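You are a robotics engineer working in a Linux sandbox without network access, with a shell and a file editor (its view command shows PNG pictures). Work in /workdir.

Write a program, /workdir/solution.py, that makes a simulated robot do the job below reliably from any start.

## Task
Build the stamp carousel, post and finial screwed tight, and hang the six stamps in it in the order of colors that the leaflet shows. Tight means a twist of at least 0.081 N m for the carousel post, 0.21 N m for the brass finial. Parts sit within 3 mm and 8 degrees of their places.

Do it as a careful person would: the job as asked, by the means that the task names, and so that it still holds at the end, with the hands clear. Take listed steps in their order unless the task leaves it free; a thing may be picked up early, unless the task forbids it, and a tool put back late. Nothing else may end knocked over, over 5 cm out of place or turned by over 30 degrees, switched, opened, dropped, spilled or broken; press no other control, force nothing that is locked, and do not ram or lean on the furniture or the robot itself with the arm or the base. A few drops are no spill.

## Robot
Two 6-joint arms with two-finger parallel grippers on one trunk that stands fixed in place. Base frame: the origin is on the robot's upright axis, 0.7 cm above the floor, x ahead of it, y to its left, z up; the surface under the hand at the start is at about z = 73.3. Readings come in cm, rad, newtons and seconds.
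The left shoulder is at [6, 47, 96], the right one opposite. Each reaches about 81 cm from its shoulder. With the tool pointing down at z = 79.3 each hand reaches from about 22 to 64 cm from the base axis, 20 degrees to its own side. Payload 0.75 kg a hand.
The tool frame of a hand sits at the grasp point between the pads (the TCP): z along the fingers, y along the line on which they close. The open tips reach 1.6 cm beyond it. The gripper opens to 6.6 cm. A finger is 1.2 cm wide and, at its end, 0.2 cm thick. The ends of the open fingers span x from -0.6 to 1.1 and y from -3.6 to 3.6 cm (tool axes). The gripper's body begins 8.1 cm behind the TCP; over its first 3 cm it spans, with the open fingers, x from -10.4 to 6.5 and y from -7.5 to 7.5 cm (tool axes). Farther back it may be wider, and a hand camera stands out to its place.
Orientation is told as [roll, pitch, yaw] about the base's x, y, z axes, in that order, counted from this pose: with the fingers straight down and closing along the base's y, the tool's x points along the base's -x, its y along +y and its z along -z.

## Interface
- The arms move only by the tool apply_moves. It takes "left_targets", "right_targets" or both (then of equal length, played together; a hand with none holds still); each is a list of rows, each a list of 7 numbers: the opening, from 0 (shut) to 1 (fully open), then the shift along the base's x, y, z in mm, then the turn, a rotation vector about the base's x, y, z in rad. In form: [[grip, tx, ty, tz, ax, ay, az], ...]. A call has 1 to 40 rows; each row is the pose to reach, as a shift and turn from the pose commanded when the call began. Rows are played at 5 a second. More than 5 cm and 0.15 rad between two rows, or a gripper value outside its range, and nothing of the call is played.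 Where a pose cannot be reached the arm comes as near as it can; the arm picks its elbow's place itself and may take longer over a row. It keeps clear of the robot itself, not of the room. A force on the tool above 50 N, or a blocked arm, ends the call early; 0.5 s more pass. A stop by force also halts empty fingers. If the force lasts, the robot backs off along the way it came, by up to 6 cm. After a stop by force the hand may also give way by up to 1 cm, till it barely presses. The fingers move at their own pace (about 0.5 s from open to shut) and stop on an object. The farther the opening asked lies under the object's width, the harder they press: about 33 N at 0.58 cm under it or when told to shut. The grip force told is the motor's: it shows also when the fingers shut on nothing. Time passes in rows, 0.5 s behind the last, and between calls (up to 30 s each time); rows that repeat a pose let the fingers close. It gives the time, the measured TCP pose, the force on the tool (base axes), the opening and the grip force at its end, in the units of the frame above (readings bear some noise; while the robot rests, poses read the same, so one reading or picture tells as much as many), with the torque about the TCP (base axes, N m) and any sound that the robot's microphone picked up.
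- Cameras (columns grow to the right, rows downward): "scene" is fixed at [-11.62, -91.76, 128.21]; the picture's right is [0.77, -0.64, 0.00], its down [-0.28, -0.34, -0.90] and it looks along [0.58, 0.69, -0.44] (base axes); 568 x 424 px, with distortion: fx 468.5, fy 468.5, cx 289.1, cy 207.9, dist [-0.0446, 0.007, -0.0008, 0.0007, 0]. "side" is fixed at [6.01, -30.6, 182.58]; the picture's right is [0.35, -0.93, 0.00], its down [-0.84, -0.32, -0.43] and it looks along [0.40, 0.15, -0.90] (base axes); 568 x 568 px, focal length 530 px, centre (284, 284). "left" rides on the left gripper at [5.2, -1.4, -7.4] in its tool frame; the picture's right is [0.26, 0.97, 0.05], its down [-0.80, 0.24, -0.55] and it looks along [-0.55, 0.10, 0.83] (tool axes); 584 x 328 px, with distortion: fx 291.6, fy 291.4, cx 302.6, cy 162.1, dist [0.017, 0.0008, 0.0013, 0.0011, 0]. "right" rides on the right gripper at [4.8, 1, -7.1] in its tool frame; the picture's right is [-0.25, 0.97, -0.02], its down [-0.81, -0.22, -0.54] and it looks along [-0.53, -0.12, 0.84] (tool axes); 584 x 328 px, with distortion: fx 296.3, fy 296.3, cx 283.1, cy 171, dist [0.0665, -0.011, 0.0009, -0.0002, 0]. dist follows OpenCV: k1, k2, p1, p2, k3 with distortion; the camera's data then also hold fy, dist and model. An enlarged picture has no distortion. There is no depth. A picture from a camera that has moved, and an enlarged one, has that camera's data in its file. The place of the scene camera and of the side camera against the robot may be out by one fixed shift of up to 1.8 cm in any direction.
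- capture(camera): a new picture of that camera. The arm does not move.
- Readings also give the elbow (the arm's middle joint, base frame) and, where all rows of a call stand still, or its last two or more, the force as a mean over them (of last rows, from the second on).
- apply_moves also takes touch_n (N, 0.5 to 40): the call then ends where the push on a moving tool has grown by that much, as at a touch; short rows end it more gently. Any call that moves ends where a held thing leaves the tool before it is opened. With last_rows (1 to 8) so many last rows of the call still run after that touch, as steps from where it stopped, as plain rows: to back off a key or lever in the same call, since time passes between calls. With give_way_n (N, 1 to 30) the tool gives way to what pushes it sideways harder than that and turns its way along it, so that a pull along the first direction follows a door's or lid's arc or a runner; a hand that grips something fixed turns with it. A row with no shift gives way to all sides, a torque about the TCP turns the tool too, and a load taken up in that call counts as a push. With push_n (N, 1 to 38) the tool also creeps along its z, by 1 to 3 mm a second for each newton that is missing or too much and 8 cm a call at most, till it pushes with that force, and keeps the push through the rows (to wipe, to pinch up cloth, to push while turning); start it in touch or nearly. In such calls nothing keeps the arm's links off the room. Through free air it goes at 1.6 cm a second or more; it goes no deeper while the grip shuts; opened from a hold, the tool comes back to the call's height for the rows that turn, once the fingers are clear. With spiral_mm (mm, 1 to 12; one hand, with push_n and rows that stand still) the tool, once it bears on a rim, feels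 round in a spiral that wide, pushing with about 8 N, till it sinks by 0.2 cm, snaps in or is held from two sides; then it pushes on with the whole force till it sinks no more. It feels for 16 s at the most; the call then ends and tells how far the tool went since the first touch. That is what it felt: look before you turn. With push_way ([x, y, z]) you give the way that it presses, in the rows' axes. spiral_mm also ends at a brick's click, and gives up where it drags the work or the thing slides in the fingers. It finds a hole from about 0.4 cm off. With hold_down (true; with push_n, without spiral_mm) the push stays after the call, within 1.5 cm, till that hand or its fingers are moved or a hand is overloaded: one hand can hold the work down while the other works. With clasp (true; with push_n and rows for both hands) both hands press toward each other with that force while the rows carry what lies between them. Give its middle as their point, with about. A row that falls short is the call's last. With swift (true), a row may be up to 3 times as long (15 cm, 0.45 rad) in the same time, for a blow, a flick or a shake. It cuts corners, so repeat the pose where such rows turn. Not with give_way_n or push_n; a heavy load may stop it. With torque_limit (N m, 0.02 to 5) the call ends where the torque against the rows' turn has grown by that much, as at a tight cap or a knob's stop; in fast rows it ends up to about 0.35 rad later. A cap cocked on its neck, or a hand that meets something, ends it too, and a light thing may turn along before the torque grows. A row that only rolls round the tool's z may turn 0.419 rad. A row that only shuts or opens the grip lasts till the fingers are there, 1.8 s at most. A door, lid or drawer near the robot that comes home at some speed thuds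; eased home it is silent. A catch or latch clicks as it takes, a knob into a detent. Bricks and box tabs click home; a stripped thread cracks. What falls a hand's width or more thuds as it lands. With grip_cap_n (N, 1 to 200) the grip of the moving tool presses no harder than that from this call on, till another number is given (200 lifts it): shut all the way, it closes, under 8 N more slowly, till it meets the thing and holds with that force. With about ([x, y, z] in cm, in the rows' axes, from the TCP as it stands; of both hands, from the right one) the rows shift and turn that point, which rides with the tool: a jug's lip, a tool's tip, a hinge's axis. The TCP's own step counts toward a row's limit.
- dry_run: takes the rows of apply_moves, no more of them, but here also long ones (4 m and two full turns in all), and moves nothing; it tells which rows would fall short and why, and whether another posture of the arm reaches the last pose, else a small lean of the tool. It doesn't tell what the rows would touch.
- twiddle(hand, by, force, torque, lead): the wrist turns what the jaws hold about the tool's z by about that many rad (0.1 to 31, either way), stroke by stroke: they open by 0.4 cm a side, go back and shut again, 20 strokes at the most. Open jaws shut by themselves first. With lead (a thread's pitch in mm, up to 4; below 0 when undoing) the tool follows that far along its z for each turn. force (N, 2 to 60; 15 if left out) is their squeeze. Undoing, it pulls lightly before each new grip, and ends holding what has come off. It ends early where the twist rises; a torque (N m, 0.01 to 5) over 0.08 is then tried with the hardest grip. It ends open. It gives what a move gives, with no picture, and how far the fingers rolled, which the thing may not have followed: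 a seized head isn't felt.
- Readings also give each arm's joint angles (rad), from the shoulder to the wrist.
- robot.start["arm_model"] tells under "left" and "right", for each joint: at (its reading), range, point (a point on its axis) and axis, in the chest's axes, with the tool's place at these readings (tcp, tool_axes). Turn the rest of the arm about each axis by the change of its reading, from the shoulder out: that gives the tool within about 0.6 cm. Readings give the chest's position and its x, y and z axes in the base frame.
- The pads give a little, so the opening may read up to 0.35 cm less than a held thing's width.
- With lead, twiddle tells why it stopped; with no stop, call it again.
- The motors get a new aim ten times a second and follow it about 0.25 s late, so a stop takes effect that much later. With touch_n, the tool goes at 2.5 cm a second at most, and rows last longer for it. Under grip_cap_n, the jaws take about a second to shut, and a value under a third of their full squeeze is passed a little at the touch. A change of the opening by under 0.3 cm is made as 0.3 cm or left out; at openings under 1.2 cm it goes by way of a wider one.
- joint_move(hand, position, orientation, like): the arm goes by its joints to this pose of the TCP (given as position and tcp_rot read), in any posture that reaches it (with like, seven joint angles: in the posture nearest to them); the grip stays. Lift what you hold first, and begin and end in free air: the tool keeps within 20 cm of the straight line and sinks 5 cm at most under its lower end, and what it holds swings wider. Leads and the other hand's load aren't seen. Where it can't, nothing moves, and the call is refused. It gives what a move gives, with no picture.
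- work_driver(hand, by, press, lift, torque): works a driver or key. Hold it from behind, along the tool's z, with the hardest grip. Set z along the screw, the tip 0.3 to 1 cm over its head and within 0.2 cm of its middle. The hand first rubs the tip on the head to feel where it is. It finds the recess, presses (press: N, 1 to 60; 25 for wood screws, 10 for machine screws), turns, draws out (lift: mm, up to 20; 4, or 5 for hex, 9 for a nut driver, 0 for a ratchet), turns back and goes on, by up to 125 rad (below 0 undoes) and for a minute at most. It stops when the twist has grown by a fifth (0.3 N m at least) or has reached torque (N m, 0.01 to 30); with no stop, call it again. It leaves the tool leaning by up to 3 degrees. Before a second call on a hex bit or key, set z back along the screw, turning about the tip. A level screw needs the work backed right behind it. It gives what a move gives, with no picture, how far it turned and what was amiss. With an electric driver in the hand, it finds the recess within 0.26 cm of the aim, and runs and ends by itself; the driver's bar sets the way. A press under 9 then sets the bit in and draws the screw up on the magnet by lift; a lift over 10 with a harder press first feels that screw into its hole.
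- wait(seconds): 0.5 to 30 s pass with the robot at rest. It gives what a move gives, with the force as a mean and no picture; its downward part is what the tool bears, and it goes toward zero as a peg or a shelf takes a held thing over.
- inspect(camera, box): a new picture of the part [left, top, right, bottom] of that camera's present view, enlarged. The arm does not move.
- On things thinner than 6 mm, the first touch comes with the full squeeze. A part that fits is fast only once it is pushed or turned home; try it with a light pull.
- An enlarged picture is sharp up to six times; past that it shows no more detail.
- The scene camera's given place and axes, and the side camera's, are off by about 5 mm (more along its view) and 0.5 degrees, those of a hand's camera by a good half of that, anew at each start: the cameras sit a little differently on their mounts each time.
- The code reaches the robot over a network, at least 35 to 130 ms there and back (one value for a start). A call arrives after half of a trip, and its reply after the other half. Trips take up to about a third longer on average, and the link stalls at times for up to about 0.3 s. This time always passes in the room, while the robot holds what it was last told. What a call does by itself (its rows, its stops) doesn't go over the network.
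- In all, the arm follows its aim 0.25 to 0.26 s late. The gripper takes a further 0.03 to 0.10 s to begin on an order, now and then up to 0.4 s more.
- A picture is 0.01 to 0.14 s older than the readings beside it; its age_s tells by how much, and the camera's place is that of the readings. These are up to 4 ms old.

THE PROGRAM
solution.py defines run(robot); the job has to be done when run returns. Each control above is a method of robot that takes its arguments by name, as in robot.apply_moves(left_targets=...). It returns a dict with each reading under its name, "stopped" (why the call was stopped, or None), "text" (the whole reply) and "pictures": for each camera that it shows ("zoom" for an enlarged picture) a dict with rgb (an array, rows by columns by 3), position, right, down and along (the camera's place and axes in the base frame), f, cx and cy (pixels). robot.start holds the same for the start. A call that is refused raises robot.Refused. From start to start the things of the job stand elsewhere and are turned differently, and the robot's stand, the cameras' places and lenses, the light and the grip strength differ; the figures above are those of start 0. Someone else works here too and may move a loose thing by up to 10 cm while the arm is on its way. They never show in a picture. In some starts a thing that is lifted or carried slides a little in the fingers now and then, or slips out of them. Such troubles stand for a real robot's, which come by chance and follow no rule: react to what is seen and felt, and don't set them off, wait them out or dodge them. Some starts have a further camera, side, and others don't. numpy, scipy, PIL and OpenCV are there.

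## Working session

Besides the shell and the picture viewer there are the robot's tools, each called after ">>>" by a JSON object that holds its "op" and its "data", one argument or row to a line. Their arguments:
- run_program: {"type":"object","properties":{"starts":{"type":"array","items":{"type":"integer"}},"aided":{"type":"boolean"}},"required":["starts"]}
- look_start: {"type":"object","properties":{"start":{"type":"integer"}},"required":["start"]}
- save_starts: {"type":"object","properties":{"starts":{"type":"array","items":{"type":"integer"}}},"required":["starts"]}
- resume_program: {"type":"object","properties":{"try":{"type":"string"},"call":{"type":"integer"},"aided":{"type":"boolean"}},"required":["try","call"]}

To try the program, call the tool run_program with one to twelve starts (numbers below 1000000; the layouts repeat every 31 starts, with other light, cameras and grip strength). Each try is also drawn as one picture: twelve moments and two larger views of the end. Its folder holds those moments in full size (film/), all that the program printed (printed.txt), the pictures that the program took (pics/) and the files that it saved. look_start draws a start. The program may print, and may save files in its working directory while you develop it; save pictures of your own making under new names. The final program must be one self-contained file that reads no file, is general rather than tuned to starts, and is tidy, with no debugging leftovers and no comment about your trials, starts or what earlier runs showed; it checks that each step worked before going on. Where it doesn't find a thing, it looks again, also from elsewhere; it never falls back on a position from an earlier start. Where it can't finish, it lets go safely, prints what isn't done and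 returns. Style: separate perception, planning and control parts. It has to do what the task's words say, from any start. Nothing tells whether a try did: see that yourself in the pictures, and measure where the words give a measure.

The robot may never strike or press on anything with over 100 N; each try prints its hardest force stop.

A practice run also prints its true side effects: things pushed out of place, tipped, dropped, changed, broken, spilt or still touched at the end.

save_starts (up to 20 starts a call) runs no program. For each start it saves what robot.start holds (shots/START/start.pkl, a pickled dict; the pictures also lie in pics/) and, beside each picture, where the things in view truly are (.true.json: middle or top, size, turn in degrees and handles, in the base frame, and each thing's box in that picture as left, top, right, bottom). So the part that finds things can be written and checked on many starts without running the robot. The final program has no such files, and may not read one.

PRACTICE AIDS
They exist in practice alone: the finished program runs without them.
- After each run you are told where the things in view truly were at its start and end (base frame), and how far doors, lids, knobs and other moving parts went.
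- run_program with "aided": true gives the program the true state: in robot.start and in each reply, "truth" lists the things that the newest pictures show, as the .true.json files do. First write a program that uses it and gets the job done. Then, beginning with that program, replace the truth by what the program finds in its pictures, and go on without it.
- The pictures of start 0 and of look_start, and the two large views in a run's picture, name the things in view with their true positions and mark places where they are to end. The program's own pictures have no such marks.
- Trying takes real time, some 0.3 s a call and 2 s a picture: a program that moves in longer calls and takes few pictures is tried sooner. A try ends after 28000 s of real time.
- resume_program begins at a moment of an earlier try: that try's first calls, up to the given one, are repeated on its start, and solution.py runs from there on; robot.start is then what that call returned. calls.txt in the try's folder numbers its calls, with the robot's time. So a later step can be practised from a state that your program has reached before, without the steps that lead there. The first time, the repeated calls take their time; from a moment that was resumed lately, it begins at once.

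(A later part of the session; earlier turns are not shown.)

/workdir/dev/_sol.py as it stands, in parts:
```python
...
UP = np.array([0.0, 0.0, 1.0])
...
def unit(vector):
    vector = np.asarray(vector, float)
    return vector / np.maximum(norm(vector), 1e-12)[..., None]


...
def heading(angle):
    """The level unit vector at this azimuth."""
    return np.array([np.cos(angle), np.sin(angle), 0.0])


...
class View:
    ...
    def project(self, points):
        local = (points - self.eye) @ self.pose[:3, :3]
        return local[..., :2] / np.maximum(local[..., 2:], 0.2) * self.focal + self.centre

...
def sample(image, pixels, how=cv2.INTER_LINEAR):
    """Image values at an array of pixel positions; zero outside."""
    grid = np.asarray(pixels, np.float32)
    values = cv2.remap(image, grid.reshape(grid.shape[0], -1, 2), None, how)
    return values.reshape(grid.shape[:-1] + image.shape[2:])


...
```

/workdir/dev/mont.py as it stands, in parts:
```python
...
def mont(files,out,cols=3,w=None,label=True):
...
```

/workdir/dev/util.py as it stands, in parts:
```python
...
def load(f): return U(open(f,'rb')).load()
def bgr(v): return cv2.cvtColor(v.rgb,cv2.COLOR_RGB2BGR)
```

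```bash
cd /workdir; cat dev/src/20_views.py dev/src/50_arm.py
```

```text
# ======================================================================================
# Perception: pictures and self-calibration
# ======================================================================================

class ArmErrors:
    """What separates an arm's readings from the truth: the joints' zeros and the camera's seat."""

    SPREAD = np.r_[np.radians([0.4, 0.4, 0.4, 2.0, 1.5, 4.0]), 0.2, 0.2, 0.5, np.radians([0.25, 0.25, 0.25])]

    def __init__(self, kinematics):
        self.kinematics = kinematics
        self.values = np.zeros(12)

    @property
    def joints(self):
        return self.values[:6]

    @property
    def seat(self):
        return make_pose(self.values[6:9], rotation(self.values[9:]))


class View:
    """A picture of a hand's camera, freed of distortion, with the pose that it was taken from."""

    def __init__(self, picture, errors, motors, mount, opening):
        self.focal = np.array([picture["f"], picture.get("fy", picture["f"])])
        self.centre = np.array([picture["cx"], picture["cy"]]) - 0.5
        self.size = np.array(picture["rgb"].shape[1::-1])
        matrix = np.array([[self.focal[0], 0, self.centre[0]], [0, self.focal[1], self.centre[1]], [0, 0, 1]])
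        source = cv2.initUndistortRectifyMap(matrix, np.array(picture.get("dist", np.zeros(5)), float), None,
                                             matrix, tuple(self.size), cv2.CV_32FC2)[0]
        self.rgb = cv2.remap(np.asarray(picture["rgb"], np.uint8), source, None, cv2.INTER_CUBIC,
                             borderMode=cv2.BORDER_REPLICATE)
        self.errors, self.motors, self.mount, self.opening = errors, motors, mount, opening
        self.given = inverse(errors.kinematics.forward(motors)) @ stated_pose(picture)
        self.update()

    def update(self):
        """Works the camera's and the tool's true poses out from the arm's errors as now known."""
        camera = self.errors.kinematics.forward(self.motors + self.errors.joints) @ self.given
        self.tool = camera @ inverse(self.mount)
        self.pose = camera @ self.errors.seat
        self.eye = self.pose[:3, 3]

    def project(self, points):
        local = (points - self.eye) @ self.pose[:3, :3]
        return local[..., :2] / np.maximum(local[..., 2:], 0.2) * self.focal + self.centre

    def rays(self, pixels):
        flat = (pixels - self.centre) / self.focal
        return unit(flat @ self.pose[:3, :2].T + self.pose[:3, 2])

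    def on_plane(self, pixels, point, normal=UP):
        rays = self.rays(pixels)
        return self.eye + rays * ((point - self.eye) @ normal / (rays @ normal))[..., None]


def stated_pose(picture):
    axes = np.column_stack([picture["right"], picture["down"], picture["along"]])
    return make_pose(picture["position"], Rotation.from_matrix(axes).as_matrix())


def sample(image, pixels, how=cv2.INTER_LINEAR):
    """Image values at an array of pixel positions; zero outside."""
    grid = np.asarray(pixels, np.float32)
    values = cv2.remap(image, grid.reshape(grid.shape[0], -1, 2), None, how)
    return values.reshape(grid.shape[:-1] + image.shape[2:])


def peak_offset(before, peak, after):
    """Where a parabola through three neighbouring values has its top."""
    return np.clip(0.5 * (before - after) / np.minimum(before - 2 * peak + after, -1e-9), -0.5, 0.5)


class Sheet:
    """A plane with a pixel grid on it, seen from the front: x to the right, y upward, z toward the viewer."""

    def __init__(self, point, normal, size, pixels_per_cm):
        right = unit(np.cross(UP, normal))
        self.pose = make_pose(point, np.column_stack([right, np.cross(unit(normal), right), unit(normal)]))
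        self.density = pixels_per_cm
        self.size = (np.array(size) * pixels_per_cm).astype(int)

    def points(self, pixels):
        flat = (np.asarray(pixels) - self.size / 2) / self.density * [1, -1]
        return flat @ self.pose[:3, :2].T + self.pose[:3, 3]

    def grid(self):
        return self.points(np.dstack(np.meshgrid(np.arange(self.size[0]), np.arange(self.size[1]))))


class Calibration:
    """Finds both arms' errors, and the leaflet's plane, from many pictures of the leaflet's print."""

    def __init__(self, views, errors):
        self.views, self.errors = views, errors
        self.grey = [cv2.cvtColor(view.rgb, cv2.COLOR_RGB2GRAY) for view in views]
        self.point = self.normal = self.marks = None
        self.misfit = np.inf

    def solve(self):
        tracks = self._matched_features()
        self._first_plane(*tracks)
        self._adjust(*tracks, noise=5.0)
        self._adjust(*tracks, noise=0.6)
        for _ in range(2):
            self._adjust(*self._matched_patches(), noise=0.3)
        return self

    def _matched_features(self):
        """Tracks (view, track number, pixel) of features that two pictures show on one plane."""
        sift, matcher = cv2.SIFT_create(600), cv2.BFMatcher()
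        features = [sift.detectAndCompute(grey, None) for grey in self.grey]
        rows = []
        for i, j in itertools.combinations(range(len(self.views)), 2):
            if min(len(features[i][0]), len(features[j][0])) < 20:
                continue
            pairs = matcher.knnMatch(features[i][1], features[j][1], 2)
            matches = [best for best, second in pairs if best.distance < 0.75 * second.distance]
            if len(matches) < 20:
                continue
            here = np.array([features[i][0][match.queryIdx].pt for match in matches])
            there = np.array([features[j][0][match.trainIdx].pt for match in matches])
            good = np.flatnonzero(cv2.findHomography(here, there, cv2.RANSAC, 1.5)[1])
            if len(good) >= 18:
                for k in good[::len(good) // 16]:
                    rows += [(i, len(rows) // 2, *here[k]), (j, len(rows) // 2, *there[k])]
        if len(rows) < 300:
            raise Trouble("the leaflet is not in the pictures")
        rows = np.array(rows)
        return rows[:, 0].astype(int), rows[:, 1].astype(int), rows[:, 2:]

    def _first_plane(self, view_numbers, _, pixels):
        eyes = np.array([self.views[i].eye for i in view_numbers])
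        rays = np.array([self.views[i].rays(pixel) for i, pixel in zip(view_numbers, pixels)])
        cross = np.cross(rays[::2], rays[1::2])
        wide = norm(cross) >= np.median(norm(cross))
        depth = np.sum(np.cross(eyes[1::2] - eyes[::2], rays[1::2]) * cross, axis=1)[wide] / norm(cross[wide]) ** 2
        self.point = np.median(eyes[::2][wide] + depth[:, None] * rays[::2][wide], axis=0)
        self.normal = unit(eyes.mean(axis=0) - self.point)

    def _matched_patches(self):
        """Finer tracks: the pictures are laid on the plane and patches of their median are sought in each."""
        sheet = Sheet(self.point, self.normal, (56, 42), 10)
        grid = sheet.grid()
        flats = [sample(grey, view.project(grid)) for grey, view in zip(self.grey, self.views)]
        model = np.percentile(flats, 60, axis=0).astype(np.uint8)
        rows = []
        for track, (x, y) in enumerate(cv2.goodFeaturesToTrack(model, 200, 0.04, 9, blockSize=5)[:, 0].astype(int)):
            if min(x, y, *(sheet.size - [x, y])) < 14:
                continue
            for i, flat in enumerate(flats):
                match = cv2.matchTemplate(flat[y - 12:y + 13, x - 12:x + 13], model[y - 8:y + 9, x - 8:x + 9],
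                                          cv2.TM_CCOEFF_NORMED)
                _, best, _, (u, v) = cv2.minMaxLoc(match)
                if best > 0.9 and 0 < u < 8 and 0 < v < 8:
                    spot = (x + u - 4 + peak_offset(*match[v, u - 1:u + 2]),
                            y + v - 4 + peak_offset(*match[v - 1:v + 2, u]))
                    rows.append((i, track, *self.views[i].project(sheet.points(spot))))
        if len(rows) < 300:
            raise Trouble("the pictures of the leaflet do not agree")
        rows = np.array(rows)
        return rows[:, 0].astype(int), np.unique(rows[:, 1], return_inverse=True)[1], rows[:, 2:]

    def _adjust(self, view_numbers, tracks, pixels, noise):
        """Bundle adjustment: all rays of a track are to meet the plane in one point."""
        frame = Sheet(self.point, self.normal, (1, 1), 1).pose
        members = [view_numbers == i for i in range(len(self.views))]
        spread = np.r_[np.tile(ArmErrors.SPREAD, len(self.errors)), 1.0, 1.0, 20.0]

        def misfits(values):
            for errors, own in zip(self.errors, values[:-3].reshape(-1, 12)):
                errors.values = own
            self.normal = unit(frame[:3, :3] @ [values[-3], values[-2], 1.0])
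            self.point = place(frame, [0, 0, values[-1]])
            hits, off = np.empty((len(tracks), 3)), np.empty((len(tracks), 2))
            for view, own in zip(self.views, members):
                view.update()
                hits[own] = view.on_plane(pixels[own], self.point, self.normal)
            self.marks = np.column_stack([np.bincount(tracks, x) for x in hits.T]) / np.bincount(tracks)[:, None]
            for view, own in zip(self.views, members):
                off[own] = view.project(self.marks[tracks[own]]) - pixels[own]
            self.misfit = np.median(norm(off))
            off = off.ravel() / noise
            return np.r_[0.4 * np.sign(off) * np.sqrt(np.log1p(off ** 2)), values / spread]

        first = np.r_[np.concatenate([errors.values for errors in self.errors]), 0.0, 0.0, 0.0]
        misfits(least_squares(misfits, first, method="lm", x_scale=spread, max_nfev=450, ftol=1e-4).x)
        self.point = np.median(self.marks, axis=0) + 0.0
        self.point -= self.normal * ((self.point - self.marks[0]) @ self.normal)


# ======================================================================================
# Control: one arm
# ======================================================================================

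class Link:
    """The line to the robot; keeps the newest readings."""

    def __init__(self, robot):
        self.robot = robot
        self.readings = robot.start

    def call(self, name, **arguments):
        try:
            reply = getattr(self.robot, name)(**arguments)
        except self.robot.Refused as refusal:
            raise Trouble(f"{name} was refused: {refusal}") from refusal
        if "clock" in reply:
            self.readings = reply
        return reply


class Arm:
    """Moves one arm in true coordinates, allowing for the give and the friction of its joints."""

    GIVE = np.array([0.0028, 0.0070, 0.0013, 0.0, 0.0, 0.0])   # rad of lag for each N m
    DRAG = np.array([0.003, 0.0, 0.005, 0.003, 0.003, 0.003])  # rad by which a moving joint trails
    SINKING, RISING = 0.00032, -0.00054                        # the shoulder's, for each cm of reach
    MAX_ROWS = 40

    def __init__(self, link, side):
        start = link.readings
        self.link, self.side = link, side
        self.kinematics = Kinematics(start["arm_model"][side], np.round(start["chest position"], 1))
        self.errors = ArmErrors(self.kinematics)
        at = np.array(start["arm_model"][side]["at"])[Kinematics.JOINTS]
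        self.mount = inverse(self.kinematics.forward(at)) @ stated_pose(start["pictures"][side])
        self.grip = 1.0
        self.aim = self.posture + self.lag()

    def read(self, name):
        return np.array(self.link.readings[f"{self.side}_{name}"])

    @property
    def motors(self):
        return self.read("joint angles")[Kinematics.JOINTS]

    @property
    def opening(self):
        return float(self.read("gripper_width"))

    @property
    def pose(self):
        axes = Rotation.from_euler("xyz", self.read("tcp_rot")).as_matrix() @ tool_axes(0.0)
        true, read = self.kinematics.forward(np.array([self.motors + self.errors.joints, self.motors]))
        return true @ inverse(read) @ make_pose(self.read("position"), axes)

    @property
    def posture(self):
        return self.kinematics.solve(self.pose, self.motors)

    @property
    def force(self):
        return self.read("mean force" if f"{self.side}_mean force" in self.link.readings else "ft_force")

    def lag(self):
        """How far each joint's aim is ahead of the joint, told by the motors' torques."""
        lever = self.kinematics.jacobian(self.motors, -UP * self.kinematics.hand)[:3]
        return -self.GIVE * (lever.T @ self.force) / 100

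    def _lead(self, posture, sense):
        """The lag that the joints need to keep moving in the given senses (-1 to 1)."""
        reach = norm((self.kinematics.elbow_and_wrist(posture)[1] - self.kinematics.shoulder)[:2])
        lead = self.DRAG * sense
        lead[1] = reach * np.interp(sense[1], [-1, 1], [self.RISING, self.SINKING])
        return lead

    def look(self):
        return self._view(self.link.call("capture", camera=self.side)["pictures"][self.side])

    def zoom(self, box):
        return self._view(self.link.call("inspect", camera=self.side, box=[int(v) for v in box])["pictures"]["zoom"])

    def _view(self, picture):
        return View(picture, self.errors, self.motors, self.mount, self.opening)

    def play(self, aims, **options):
        """Sends joint aims as rows. Returns why the robot ended early, or None."""
        aims = np.array(aims)
        for first in range(0, len(aims), self.MAX_ROWS):
            chunk = aims[first:first + self.MAX_ROWS]
            start, *poses = self.kinematics.forward(np.vstack([self.aim, chunk]) - self.errors.joints)
            rows = [[self.grip, *(pose[:3, 3] - start[:3, 3]) * 10, *rotation_vector(pose[:3, :3] @ start[:3, :3].T)]
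                    for pose in poses]
            reply = self.link.call("apply_moves", **{f"{self.side}_targets": np.array(rows).tolist()}, **options)
            self.aim = chunk[-1]
            reason = reply["stopped"] or next((reply[key] for key in reply if "out of reach" in key), None)
            if reason or options:
                self.aim = self.posture + self.lag()
            if reason:
                return reason
        return None

    def sweep(self, postures, pace=1.0, **options):
        """Runs through a dense chain of postures, easing in and out. Returns why it ended early, or None."""
        self.aim = self.posture + self.lag()
        chain = np.vstack([self.posture, postures])
        poses = self.kinematics.forward(chain)
        turns = norm(rotation_vector(poses[1:, :3, :3] @ np.swapaxes(poses[:-1, :3, :3], 1, 2)))
        steps = np.max([norm(np.diff(poses[:, :3, 3], axis=0)) / 3.0, turns / 0.115,
                        abs(np.diff(chain, axis=0)).max(axis=1) / 0.18], axis=0) / pace
        way = np.r_[0, np.cumsum(steps + 1e-9)]
        count = int(np.ceil(way[-1])) + 2
        speeds = np.minimum(1, np.minimum(np.arange(count) + 1, np.arange(count, 0, -1)) / 3)
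        stations = way[-1] * np.cumsum(speeds) / speeds.sum()
        rows = np.column_stack([np.interp(stations, way, joint) for joint in chain.T])
        lead, aims = self.aim - chain[0], []
        for before, row in zip(np.vstack([chain[0], rows]), rows):
            share = np.clip(abs(row - before) / 0.002, 0, 1)
            lead = lead + share * (self._lead(row, np.sign(row - before)) - lead)
            aims.append(row + lead)
        return self.play(self._in_small_rows(aims + aims[-1:]), **options)

    def _in_small_rows(self, aims):
        rows = []
        for before, aim in zip([self.aim] + aims, aims):
            a, b = self.kinematics.forward(np.array([before, aim]))
            count = int(max(norm(b[:3, 3] - a[:3, 3]) / 4.7, norm(rotation_vector(inverse(a) @ b)) / 0.14)) + 1
            rows += [before + (aim - before) * (k + 1) / count for k in range(count)]
        return rows

    def set_grip(self, opening, **options):
        """Asks for an opening in cm; the arm stands still."""
        self.grip = float(np.clip(opening / FULL_OPENING, 0, 1))
        rows = [[self.grip, 0, 0, 0, 0, 0, 0]] * 3
        self.link.call("apply_moves", **{f"{self.side}_targets": rows}, **options)
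```

```bash
cd /workdir; cat dev/h_log.py dev/x_geo.py dev/util.py dev/build.sh dev/summ.py dev/x_settle.py
```

```text
# ---- development harness
import pickle,time,sys,os,traceback
cv2.setNumThreads(1)
np.set_printoptions(precision=2,suppress=True,linewidth=200)
_LOG=None;TRUTH={};VIEWS=[];NCALL=[0]
def log(*a):
    global _LOG
    if _LOG is None: _LOG=open('log.txt','w')
    print('[%d]'%NCALL[0],*a,file=_LOG,flush=True)
_call=Link.call
_std=('_position','_tcp_rot','_ft_force','_mean force','_moment','_gripper_width','_finger_force','_joint angles','_elbow')
def _logged(self,name,**k):
    NCALL[0]+=1
    r=_call(self,name,**k)
    TRUTH.update({t['name']:t for t in r.get('truth',[])})
    x={a:b for a,b in r.items() if b is not None and not a.endswith(_std) and a not in('text','clock','truth','pictures','taken','chest position','chest axes') and 'allow a turn' not in a and name!='inspect'}
    if x: log('   reply',name,{a:b for a,b in k.items() if 'targets' not in a},x)
    return r
Link.call=_logged
_view0=Arm._view
def _v(self,p):
    v=_view0(self,p);v.number=NCALL[0];v.side=self.side;VIEWS.append(v);return v
Arm._view=_v
def state(a): return '%s p%s lean%s F%s M%s w%.2f g%.0f'%(a.side,a.pose[:3,3],np.degrees(a.pose[:2,2]),a.force,a.read('moment'),a.opening,a.read('finger_force'))
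def look_pose(arm,eye,target,roll=0.):
    along=unit(target-eye);right=unit(np.cross(UP,along))
    cam=make_pose(eye,np.column_stack([right,np.cross(along,right),along])@rotation(UP*roll)@rotation([-.12,0,0]))
    return cam@inverse(arm.mount)
def jgo(arm,q):
    r=arm.sweep(np.linspace(arm.posture,q,30)[1:])
    log('go',arm.side,r,'err',(arm.posture-q)*1000,(arm.pose-arm.kinematics.forward(q))[:3,3]*10)
def lowest(P): return min(place(P,[[0,3.6,1.6],[0,-3.6,1.6],[-11,4,-8],[-11,-4,-8],[6.5,0,-6.5],[0,7.5,-8],[0,-7.5,-8]])[:,2])
def calibrate(arms):
    rng=np.random.default_rng(0);V=[]
    for a in arms:
        jgo(a,a.kinematics.solve(shifted(a.pose,UP*(106-a.pose[2,3]))))
        a.home=a.kinematics.solve(make_pose([34,45*OUTWARD[a.side],104],tool_axes(0,.2)));jgo(a,a.home)
    for a in arms:
        C=[]
        while len(C)<150:
            P=look_pose(a,rng.uniform([22,-8,100],[44,35,120])*[1,OUTWARD[a.side],1],np.array([68,-5,86.])+rng.uniform(-4,4,3),rng.uniform(-1.6,1.6))
            q=a.kinematics.solve(P)
            if a.kinematics.slack(q)>0.05 and q[4]>.3 and lowest(P)>95 and P[0,3]<52: C.append(q)
        C=np.array(C);S=[a.home]
        for i in range(10): S.append(C[np.argmax(np.min([norm((C-s)*[2,1,1,1,1,1]) for s in S],0))])
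        S=S[1:]
        while S:
            q=S.pop(int(np.argmin([norm(s-a.posture) for s in S])));jgo(a,q);V.append(a.look())
        jgo(a,a.home)
    c=Calibration(V,[a.errors for a in arms]).solve()
    log('cal',c.misfit,c.point,np.degrees(np.arccos(c.normal[2])))
    for a in arms: y=a.errors.values;log('   ',np.degrees(y[:6]),y[6:9]*10,np.degrees(y[9:12]))
def zoom_on(a,v,X,r):
    u=v.project(X);h=r*v.focal[0]/((X-v.eye)@v.pose[:3,2])
    return a.zoom([max(0,u[0]-h),max(0,u[1]-h),min(583,u[0]+h),min(327,u[1]+h)])
def run(robot):
    link=Link(robot);arms=L,R=[Arm(link,s) for s in SIDES]
    TRUTH.update({t['name']:t for t in robot.start['truth']})
    calibrate(arms);out={}
    for a,name,r in((R,'carousel foot',7),(R,'stamp holder disc',7.5),(R,'carousel post',7),(R,'brass finial',2.5),(L,'blue office stamp',4.5),(L,'green office stamp',4.5)):
        X=np.array(TRUTH[name]['centre']);az0=azimuth(X-a.kinematics.shoulder);out[name]=[]
        for daz,el,d in((0,1.5,26),(-.9,.95,28),(.9,.95,28),(0,.8,32)):
            P=look_pose(a,X+d*(UP*np.sin(el)-heading(az0+daz)*np.cos(el)),X);q=a.kinematics.solve(P)
            if a.kinematics.slack(q)<0 or lowest(P)<90: log('skip',name,daz,el,q,lowest(P));continue
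            jgo(a,a.kinematics.solve(shifted(a.pose,UP*4),a.posture));jgo(a,q);v=a.look();out[name]+=[v,zoom_on(a,v,X,r)]
        if 'finial' in name or 'green' in name: jgo(a,a.home)
    X=np.array(TRUTH['carousel foot']['centre'])
    P=look_pose(R,X+[-10,-13,9],X);jgo(R,R.kinematics.solve(shifted(P,UP*18)));jgo(R,R.kinematics.solve(P));v=R.look();out['carousel foot']+=[v,zoom_on(R,v,X,4.5),zoom_on(R,v,X+UP,2)]
    out['green office stamp']+=[v,zoom_on(R,v,np.array(TRUTH['green office stamp']['centre']),4)]
    jgo(R,R.kinematics.solve(shifted(P,UP*18)))
    out['grip']=[]
    for yaw,w in((.6,6.6),(.6,2.),(.6+1.57,2.),(.6+.8,2.)):
        jgo(R,R.kinematics.solve(make_pose([38,-14,96],tool_axes(yaw-.2))))
        X=place(R.pose,[0,0,-8]);jgo(L,L.kinematics.solve(look_pose(L,X+heading(.4+1.57)*38+UP*2,X)))
        R.set_grip(w);v=L.look();out['grip'].append((R.pose,R.opening,zoom_on(L,v,X,13),zoom_on(L,v,place(R.pose,[0,0,-2.5]),5.5),R.look()))
    sys.modules.setdefault(__name__,type(sys)(__name__)).__dict__.update(globals());log(__name__);pickle.dump((TRUTH,out),open('geo.pkl','wb'))
import sys,pickle,glob,os,types,time
src=''.join(open(f).read() for f in sorted(glob.glob('/workdir/dev/src/*.py')))
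open('/workdir/dev/_sol.py','w').write(src) if (not os.path.exists('/workdir/dev/_sol.py') or open('/workdir/dev/_sol.py').read()!=src) else None
sys.path.insert(0,'/workdir/dev')
import _sol
from _sol import *
from mont import mont
np.set_printoptions(precision=2,suppress=True,linewidth=200)
class U(pickle.Unpickler):
    def find_class(s,m,n): return getattr(_sol,n) if m.startswith('<') else super().find_class(m,n)
def load(f): return U(open(f,'rb')).load()
def bgr(v): return cv2.cvtColor(v.rgb,cv2.COLOR_RGB2BGR)
#!/bin/bash
# usage: build.sh [extra files appended]
cd /workdir/dev; cat src/*.py "$@" > /workdir/solution.py; python3 -m py_compile /workdir/solution.py && wc -l /workdir/solution.py
import pickle,json,glob,sys,os
import numpy as np
def truth(n):
    T={}
    for f in glob.glob(f'/workdir/shots/{n}/pics/*.true.json'):
        for t in json.load(open(f))['things']:
            T[t['name']]=t
    return T
if __name__=='__main__':
  for n in sorted(map(int,os.listdir('shots'))):
    s=pickle.load(open(f'shots/{n}/start.pkl','rb'))
    T=truth(n)
    print('==',n,list(s['pictures']),s['left_position'],s['right_position'],s['chest position'], 'scene',s['pictures']['scene']['position'], 'side', s['pictures'].get('side',{}).get('position'))
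    for k in sorted(T):
        t=T[k]; print('   %-22s'%k,t['centre'],t['size'],t['yaw'],t['tilt'],t['foot_top_z'], {a:b for a,b in t.items() if a not in('name','centre','size','yaw','tilt','foot_top_z','box')} or '')
import pickle
def run(robot):
    side='right';kin=Kinematics(robot.start['arm_model'][side],np.array([0,0,96.]))
    S={'o':robot.start};log=[]
    def meas():
        o=S['o'];return kin.solve(make_pose(o[side+'_position'],Rotation.from_euler('xyz',o[side+'_tcp_rot']).as_matrix()@tool_axes(0)))
    S['aim']=meas()
    def send(qs,tag):
        A=kin.forward(S['aim']);P=kin.forward(np.array(qs))
        rows=np.c_[np.ones(len(P)),(P[:,:3,3]-A[:3,3])*10,rotation_vector(P[:,:3,:3]@A[:3,:3].T)]
        S['o']=robot.apply_moves(right_targets=rows.tolist());S['aim']=np.array(qs[-1])
        log.append((tag,S['aim'].copy(),meas(),S['g'].copy(),S['o']['right_ft_force'],S['o']['right_joint angles']))
    def line(q,n): return [S['aim']+(q-S['aim'])*(1-np.cos(np.pi*k/n))/2 for k in range(1,n+1)]
    robot.apply_moves(left_targets=[[1,0,20*k,3*k,0,0,0] for k in range(1,10)])
    D=np.array([3,9,6,3,3,3])*1e-3
    rng=np.random.default_rng(0)
    S['g']=g=kin.solve(make_pose([38,-8,95],tool_axes(.6)))
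    send(line(g,12),'go')
    for j in range(5):
        for sg in [1]*12+[-1]*16:
            send([S['aim']+np.eye(6)[j]*sg*.002],'j%d'%j)
    for t in range(6):
        S['g']=g=kin.solve(make_pose(np.array([38,-8,95])+rng.uniform(-3,3,3),tool_axes(.6)))
        send(line(g,5),'go');a=g.copy()
        for i in range(4):
            send([a+D*2.2*(1-k/12)*(-1)**k for k in range(13)],'dither');a=a+g-meas()
        back=np.array([-.01,-.025,-.015,-.01,-.01,-.01]);a=a+D
        for i in range(4):
            send([a+(back-2*D)*k for k in(1,1,.6,.3,.1,0)],'ilc');a=a+g-meas()
    pickle.dump((robot.start['arm_model'],log),open('log.pkl','wb'))
```

```bash
cd /workdir/dev; cat > t1.py <<'E'
from util import *
T,o=load('../runs/007_start4/geo.pkl')
for k,t in T.items(): print(k,t['centre'],t['size'],t['yaw'],t['tilt'],t['foot_top_z'])
for k in o:
    if k!='grip':
        print(k,[(v.eye.round(0).tolist(),int(v.focal[0]),tuple(v.size)) for v in o[k]])
mont([bgr(v) for v in o['carousel foot'] if v.focal[0]>350]+[bgr(v) for v in o['stamp holder disc'] if v.focal[0]>350],'../view/a.png',3,560)
E
python3 t1.py; cat mont.py
```

```text
carousel foot [46.1, -9.4, 76.1] [12.5, 12.5, 3.1] 108.0 0 [74.5, 77.6]
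stamp holder disc [46.1, -43.6, 75.9] [13.5, 13.7, 1.6] 42.0 0 [75.1, 76.7]
white office stamp [49.8, 17.0, 78.5] [4.4, 2.5, 6.7] 34.0 0 [75.1, 81.9]
yellow office stamp [30.0, 26.6, 78.5] [4.4, 2.5, 6.7] -141.0 0 [75.1, 81.9]
green office stamp [42.1, 11.6, 78.5] [4.4, 2.5, 6.7] -73.0 0 [75.1, 81.9]
blue office stamp [48.5, 26.6, 78.5] [4.4, 2.5, 6.7] 177.0 0 [75.1, 81.9]
red office stamp [42.7, 19.1, 78.5] [4.4, 2.5, 6.7] -30.0 0 [75.1, 81.9]
black office stamp [27.9, 19.5, 78.5] [4.4, 2.5, 6.7] -1.0 0 [75.1, 81.9]
carousel post [32.1, -32.2, 81.5] [1.8, 1.8, 12.8] 63.0 0 [75.1, 87.9]
brass finial [34.9, -39.9, 76.1] [2.8, 2.8, 2.0] -29.0 0 [75.1, 77.1]
stamp board [39.4, 22.0, 74.8] [24.5, 23.4, 0.6] -50.0 0 [74.5, 75.1]
carousel leaflet [69.4, -7.9, 87.8] [42.0, 19.3, 26.5] -89.0 0 [74.5, 101.0]
carousel board [38.9, -42.8, 75.3] [25.1, 25.1, 1.5] -101.0 0 [74.5, 76.0]
carousel foot [([30.0, -7.0, 97.0], 301, (np.int64(584), np.int64(328))), ([30.0, -7.0, 97.0], 620, (np.int64(584), np.int64(327))), ([47.0, -25.0, 98.0], 301, (np.int64(584), np.int64(328))), ([47.0, -25.0, 98.0], 624, (np.int64(584), np.int64(327))), ([30.0, -24.0, 99.0], 301, (np.int64(584), np.int64(328))), ([30.0, -24.0, 99.0], 736, (np.int64(584), np.int64(327))), ([36.0, -22.0, 85.0], 301, (np.int64(584), np.int64(328))), ([36.0, -22.0, 85.0], 645, (np.int64(584), np.int64(327))), ([36.0, -22.0, 85.0], 1429, (np.int64(584), np.int64(327)))]
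stamp holder disc [([44.0, -43.0, 101.0], 301, (np.int64(584), np.int64(328))), ([44.0, -43.0, 101.0], 536, (np.int64(584), np.int64(327))), ([35.0, -32.0, 98.0], 301, (np.int64(584), np.int64(328))), ([35.0, -32.0, 98.0], 591, (np.int64(584), np.int64(327))), ([37.0, -57.0, 98.0], 301, (np.int64(584), np.int64(328))), ([37.0, -57.0, 98.0], 591, (np.int64(584), np.int64(327))), ([24.0, -45.0, 98.0], 301, (np.int64(584), np.int64(328))), ([24.0, -45.0, 98.0], 676, (np.int64(584), np.int64(327)))]
carousel post [([30.0, -33.0, 107.0], 301, (np.int64(584), np.int64(328))), ([30.0, -33.0, 107.0], 583, (np.int64(584), np.int64(327))), ([18.0, -26.0, 104.0], 301, (np.int64(584), np.int64(328))), ([18.0, -26.0, 104.0], 628, (np.int64(584), np.int64(327))), ([30.0, -48.0, 104.0], 301, (np.int64(584), np.int64(328))), ([30.0, -48.0, 104.0], 632, (np.int64(584), np.int64(327))), ([13.0, -43.0, 104.0], 301, (np.int64(584), np.int64(328))), ([13.0, -43.0, 104.0], 725, (np.int64(584), np.int64(327)))]
brass finial [([33.0, -40.0, 101.0], 301, (np.int64(584), np.int64(328))), ([33.0, -40.0, 101.0], 1644, (np.int64(584), np.int64(327))), ([22.0, -30.0, 98.0], 301, (np.int64(584), np.int64(328))), ([22.0, -30.0, 98.0], 1764, (np.int64(584), np.int64(327))), ([28.0, -54.0, 98.0], 301, (np.int64(584), np.int64(328))), ([28.0, -54.0, 98.0], 1764, (np.int64(584), np.int64(327))), ([14.0, -45.0, 99.0], 301, (np.int64(584), np.int64(328))), ([14.0, -45.0, 99.0], 2012, (np.int64(584), np.int64(327)))]
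blue office stamp [([47.0, 27.0, 103.0], 305, (np.int64(584), np.int64(328))), ([47.0, 27.0, 103.0], 898, (np.int64(584), np.int64(327))), ([45.0, 43.0, 101.0], 305, (np.int64(584), np.int64(328))), ([45.0, 43.0, 101.0], 1018, (np.int64(584), np.int64(327))), ([34.0, 19.0, 102.0], 305, (np.int64(584), np.int64(328))), ([34.0, 19.0, 102.0], 1028, (np.int64(584), np.int64(327))), ([28.0, 36.0, 102.0], 305, (np.int64(584), np.int64(328))), ([28.0, 36.0, 102.0], 1174, (np.int64(584), np.int64(327)))]
green office stamp [([44.0, 28.0, 101.0], 305, (np.int64(584), np.int64(328))), ([44.0, 28.0, 101.0], 987, (np.int64(584), np.int64(327))), ([26.0, 9.0, 101.0], 305, (np.int64(584), np.int64(328))), ([26.0, 9.0, 101.0], 1007, (np.int64(584), np.int64(327))), ([26.0, 27.0, 102.0], 305, (np.int64(584), np.int64(328))), ([26.0, 27.0, 102.0], 1160, (np.int64(584), np.int64(327))), ([36.0, -22.0, 85.0], 301, (np.int64(584), np.int64(328))), ([36.0, -22.0, 85.0], 1233, (np.int64(584), np.int64(327)))]
import sys,cv2,numpy as np,os
def mont(files,out,cols=3,w=None,label=True):
    ims=[cv2.imread(f) if isinstance(f,str) else f for f in files]
    if w: ims=[cv2.resize(i,(w,int(i.shape[0]*w/i.shape[1])),interpolation=cv2.INTER_AREA if w<i.shape[1] else cv2.INTER_CUBIC) for i in ims]
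    H=max(i.shape[0] for i in ims);W=max(i.shape[1] for i in ims)
    rows=(len(ims)+cols-1)//cols
    M=np.zeros((rows*H,min(cols,len(ims))*W,3),np.uint8)
    for k,i in enumerate(ims):
        i=i.copy()
        if label and isinstance(files[k],str): cv2.putText(i,os.path.basename(files[k])[:-4],(3,12),0,0.42,(255,0,255),1)
        M[k//cols*H:k//cols*H+i.shape[0],k%cols*W:k%cols*W+i.shape[1]]=i
    cv2.imwrite(out,M)
if __name__=='__main__':
    mont(sys.argv[4:],sys.argv[1],int(sys.argv[2]),int(sys.argv[3]) or None)
```

View /workdir/view/a.png

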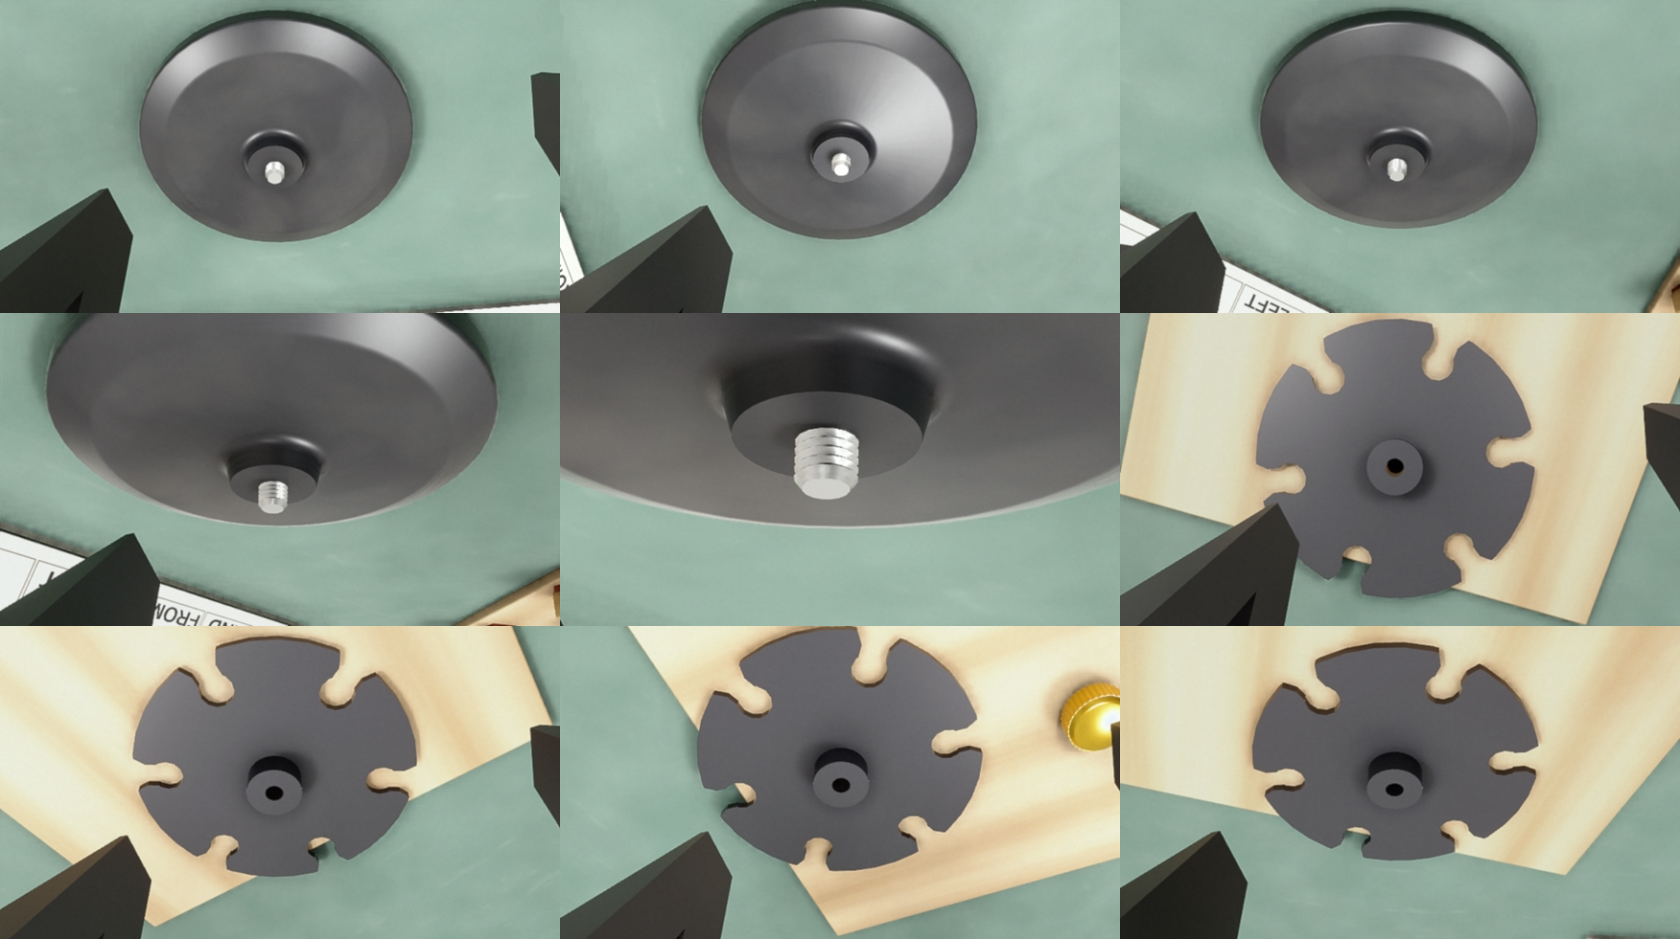

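View /workdir/start0/pics/000_side.png

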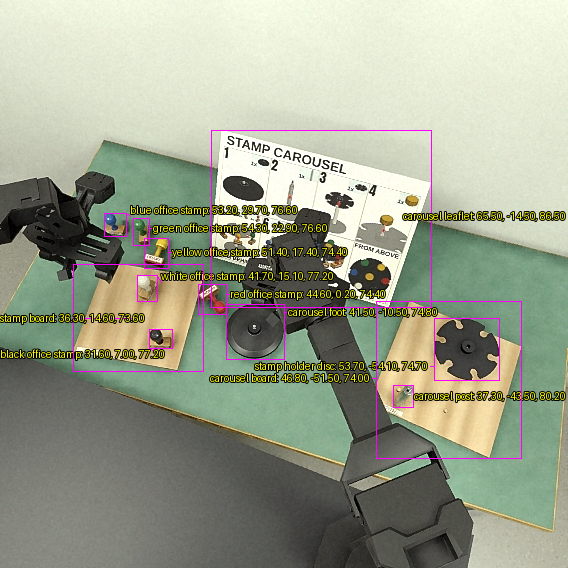

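```bash
cd /workdir/dev; cat > t1.py <<'E'
from util import *
T,o=load('../runs/007_start4/geo.pkl')
def ortho(v,P,ex,ey,w,h,d,step=.5):
    gx,gy=np.meshgrid((np.arange(int(w*d))/d-w/2),(h/2-np.arange(int(h*d))/d))
    im=sample(bgr(v),v.project(P+gx[...,None]*ex+gy[...,None]*ey),cv2.INTER_CUBIC).copy()
    for x in np.arange(-int(w/2/step),int(w/2/step)+1)*step:
        for y in np.arange(-int(h/2/step),int(h/2/step)+1)*step:
            cv2.circle(im,(int(round((x+w/2)*d)),int(round((h/2-y)*d))),2 if x%1==0 and y%1==0 else 1,(0,0,255) if x==0 or y==0 else (255,0,255),-1)
    return im
X,Y=np.eye(3)[:2]
if __name__=='__main__':
  D=o['stamp holder disc'];F=o['carousel foot']
  ims=[ortho(v,np.array([46.1,-43.6,76.7]),-Y,X,4,4,100) for v in D[1::2]]+[ortho(v,np.array([46.1,-9.4,77.6]),-Y,X,4,4,100) for v in (F[1],F[3],F[5],F[8])]
  ims+=[ortho(v,np.array([32.1,-32.2,87.9]),-Y,X,4,4,100) for v in o['carousel post'][1::2]]
  mont(ims,'../view/a.png',4)
E
python3 t1.py
```

```text
(no output)
```

View /workdir/view/a.png

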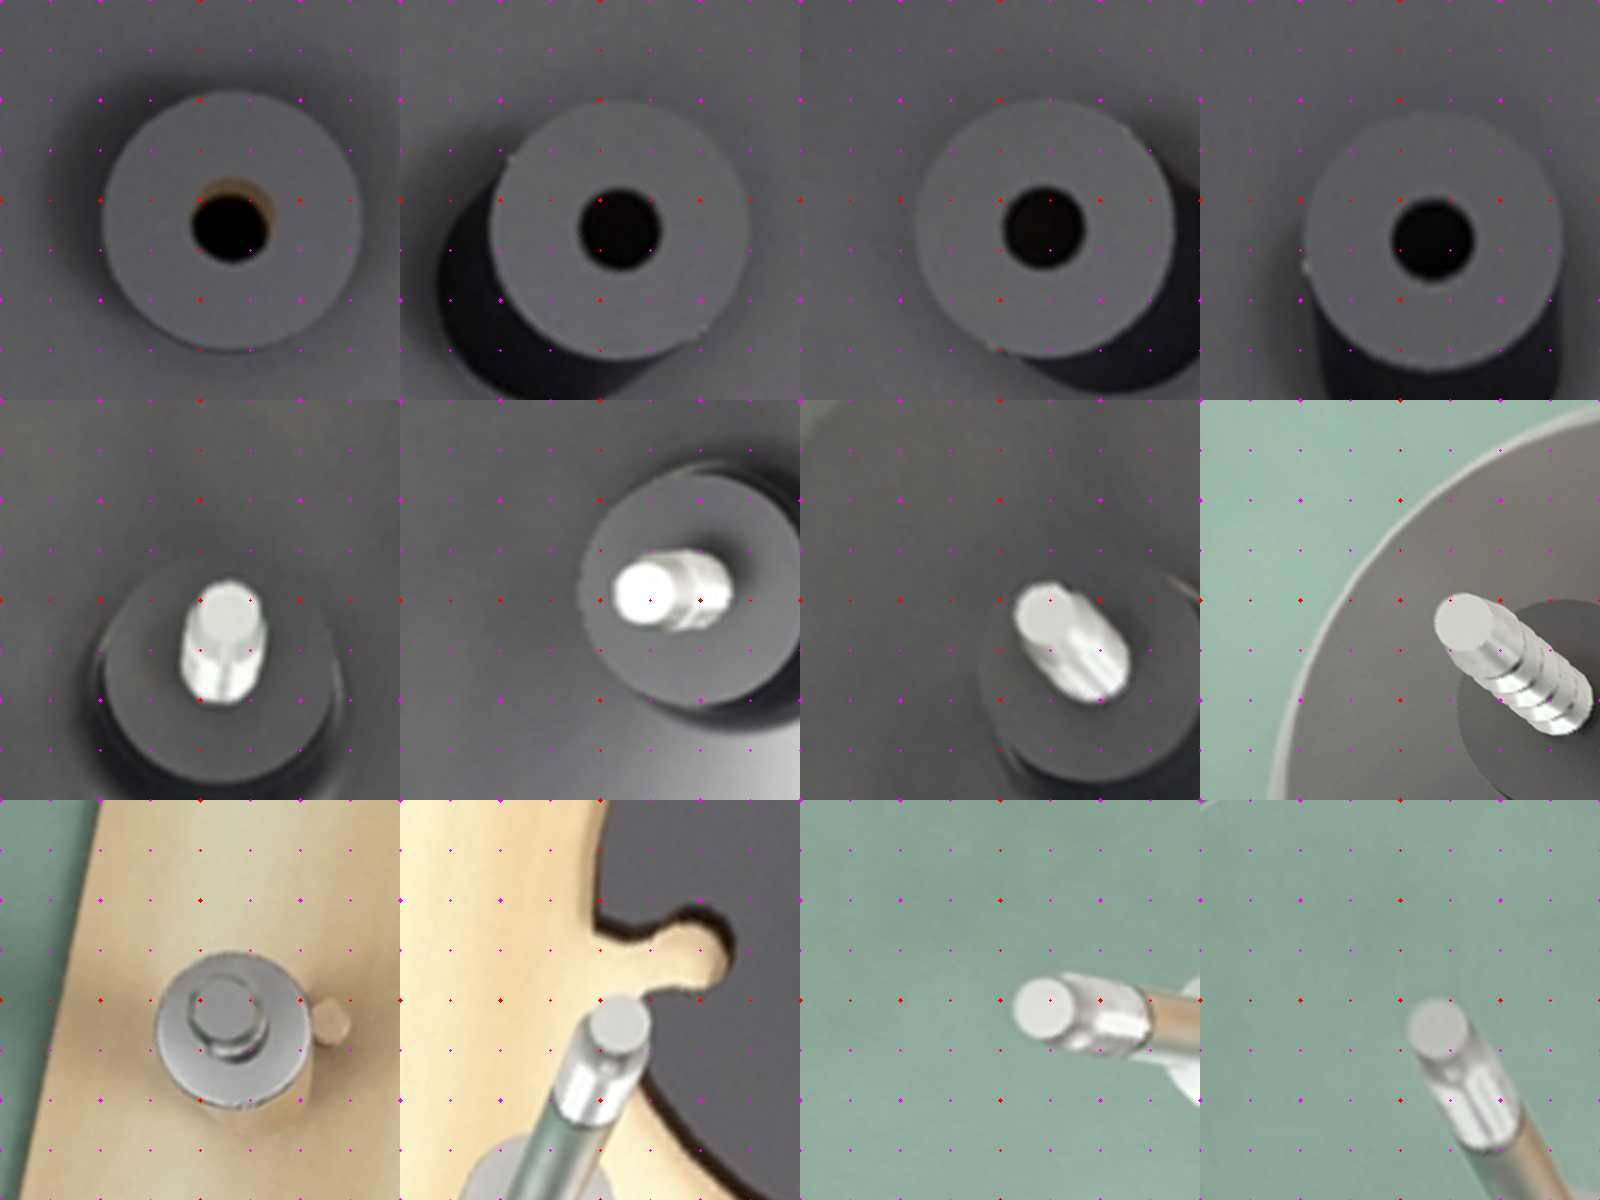

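```bash
cd /workdir/dev; cat > t2.py <<'E'
from t1 import *
off=np.array([-.22,-.33,-.15])
def side(v,P,w,h,d):
    ex=unit(np.cross(P-v.eye,UP));return ortho(v,P,ex,UP,w,h,d)
G=o['green office stamp'];F=o['carousel foot']
a=side(G[-1],np.array([42.1,11.6,75.1+3])+off,6,8,100)
b=side(F[7],np.array([46.1,-9.4,74.5+2])+off,14,5,70)
c=[side(v,np.array([34.9,-39.9,75.1+1])+off,4,4,100) for v in o['brass finial'][5::2]]
M=np.zeros((800,1600,3),np.uint8);M[:800,:600]=a;M[:350,600:1580]=b;M[400:800,600:1000]=c[0];M[400:800,1000:1400]=c[1]
cv2.imwrite('../view/a.png',M)
E
python3 t2.py
```

```text
(no output)
```

View /workdir/view/a.png

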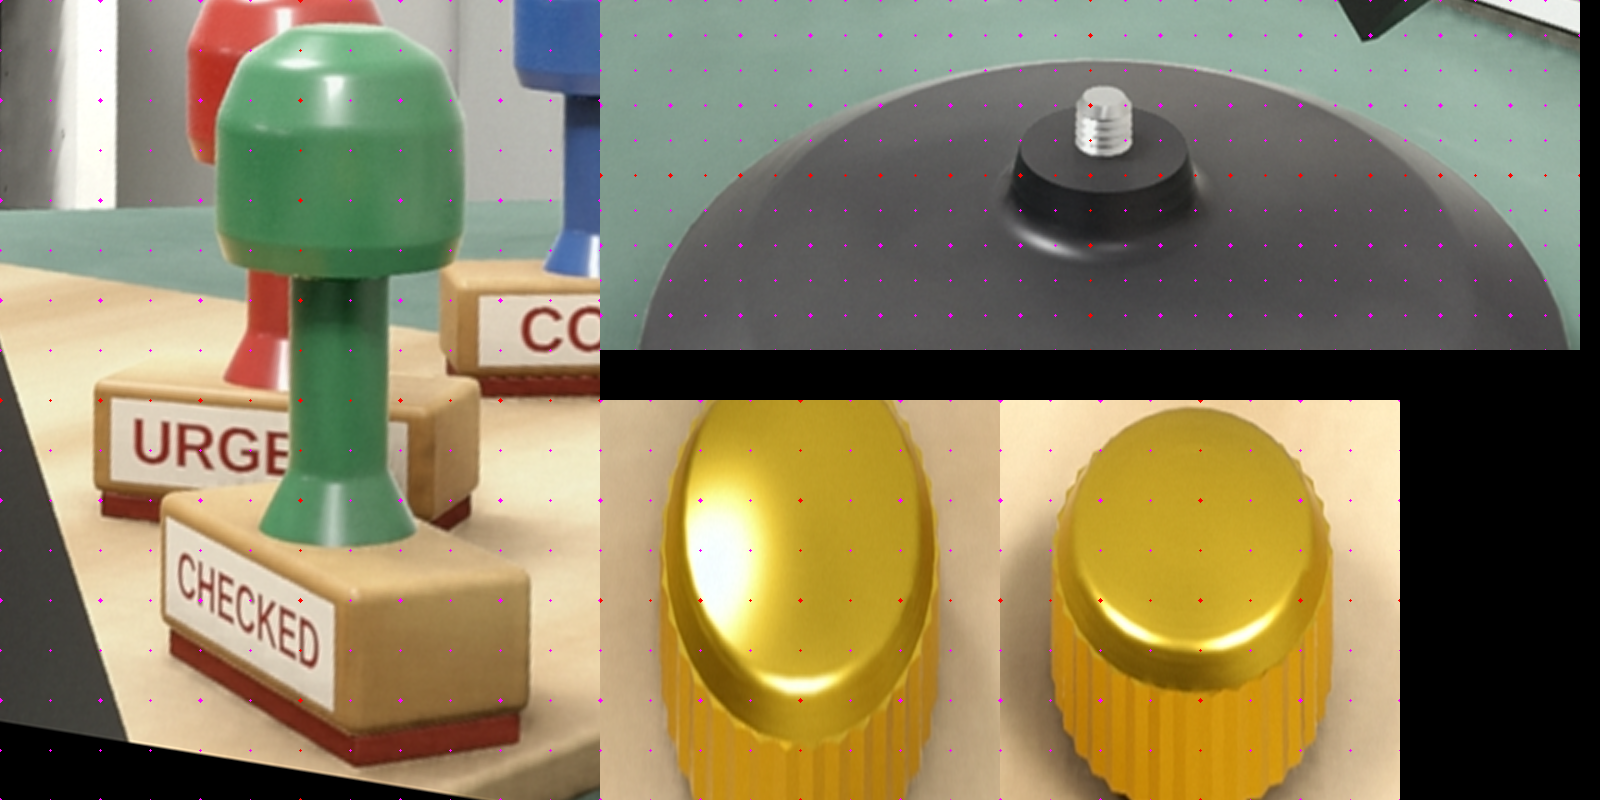

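```bash
cd /workdir/dev; cat > t2.py <<'E'
from t1 import *
off=np.array([-.22,-.33,-.15])
def side(v,P,w,h,d):
    ex=unit(np.cross(P-v.eye,UP));return ortho(v,P,ex,UP,w,h,d)
D=o['stamp holder disc']
a=np.radians(42)
a1=ortho(D[1],np.array([46.1,-43.6,75.5])+off,heading(a),heading(a+np.pi/2),15,15,70)
B=o['blue office stamp'];a=np.radians(177)
b=ortho(B[1],np.array([48.5,26.6,75.1+1.65])+off,heading(a),heading(a+np.pi/2),6,4,90)
c=side(o['carousel post'][7],np.array([32.1,-32.2,75.1+7])+off,4,16,40)
M=np.zeros((1050,1600,3),np.uint8);M[:1050,:1050]=a1;M[:360,1050:1590]=b;M[400:1040,1050:1210]=c
M[400:800,1210:1510]=side(o['carousel post'][7],np.array([32.1,-32.2,75.1+11.5])+off,3,4,100)
cv2.imwrite('../view/a.png',M)
E
python3 t2.py
```

```text
(no output)
```

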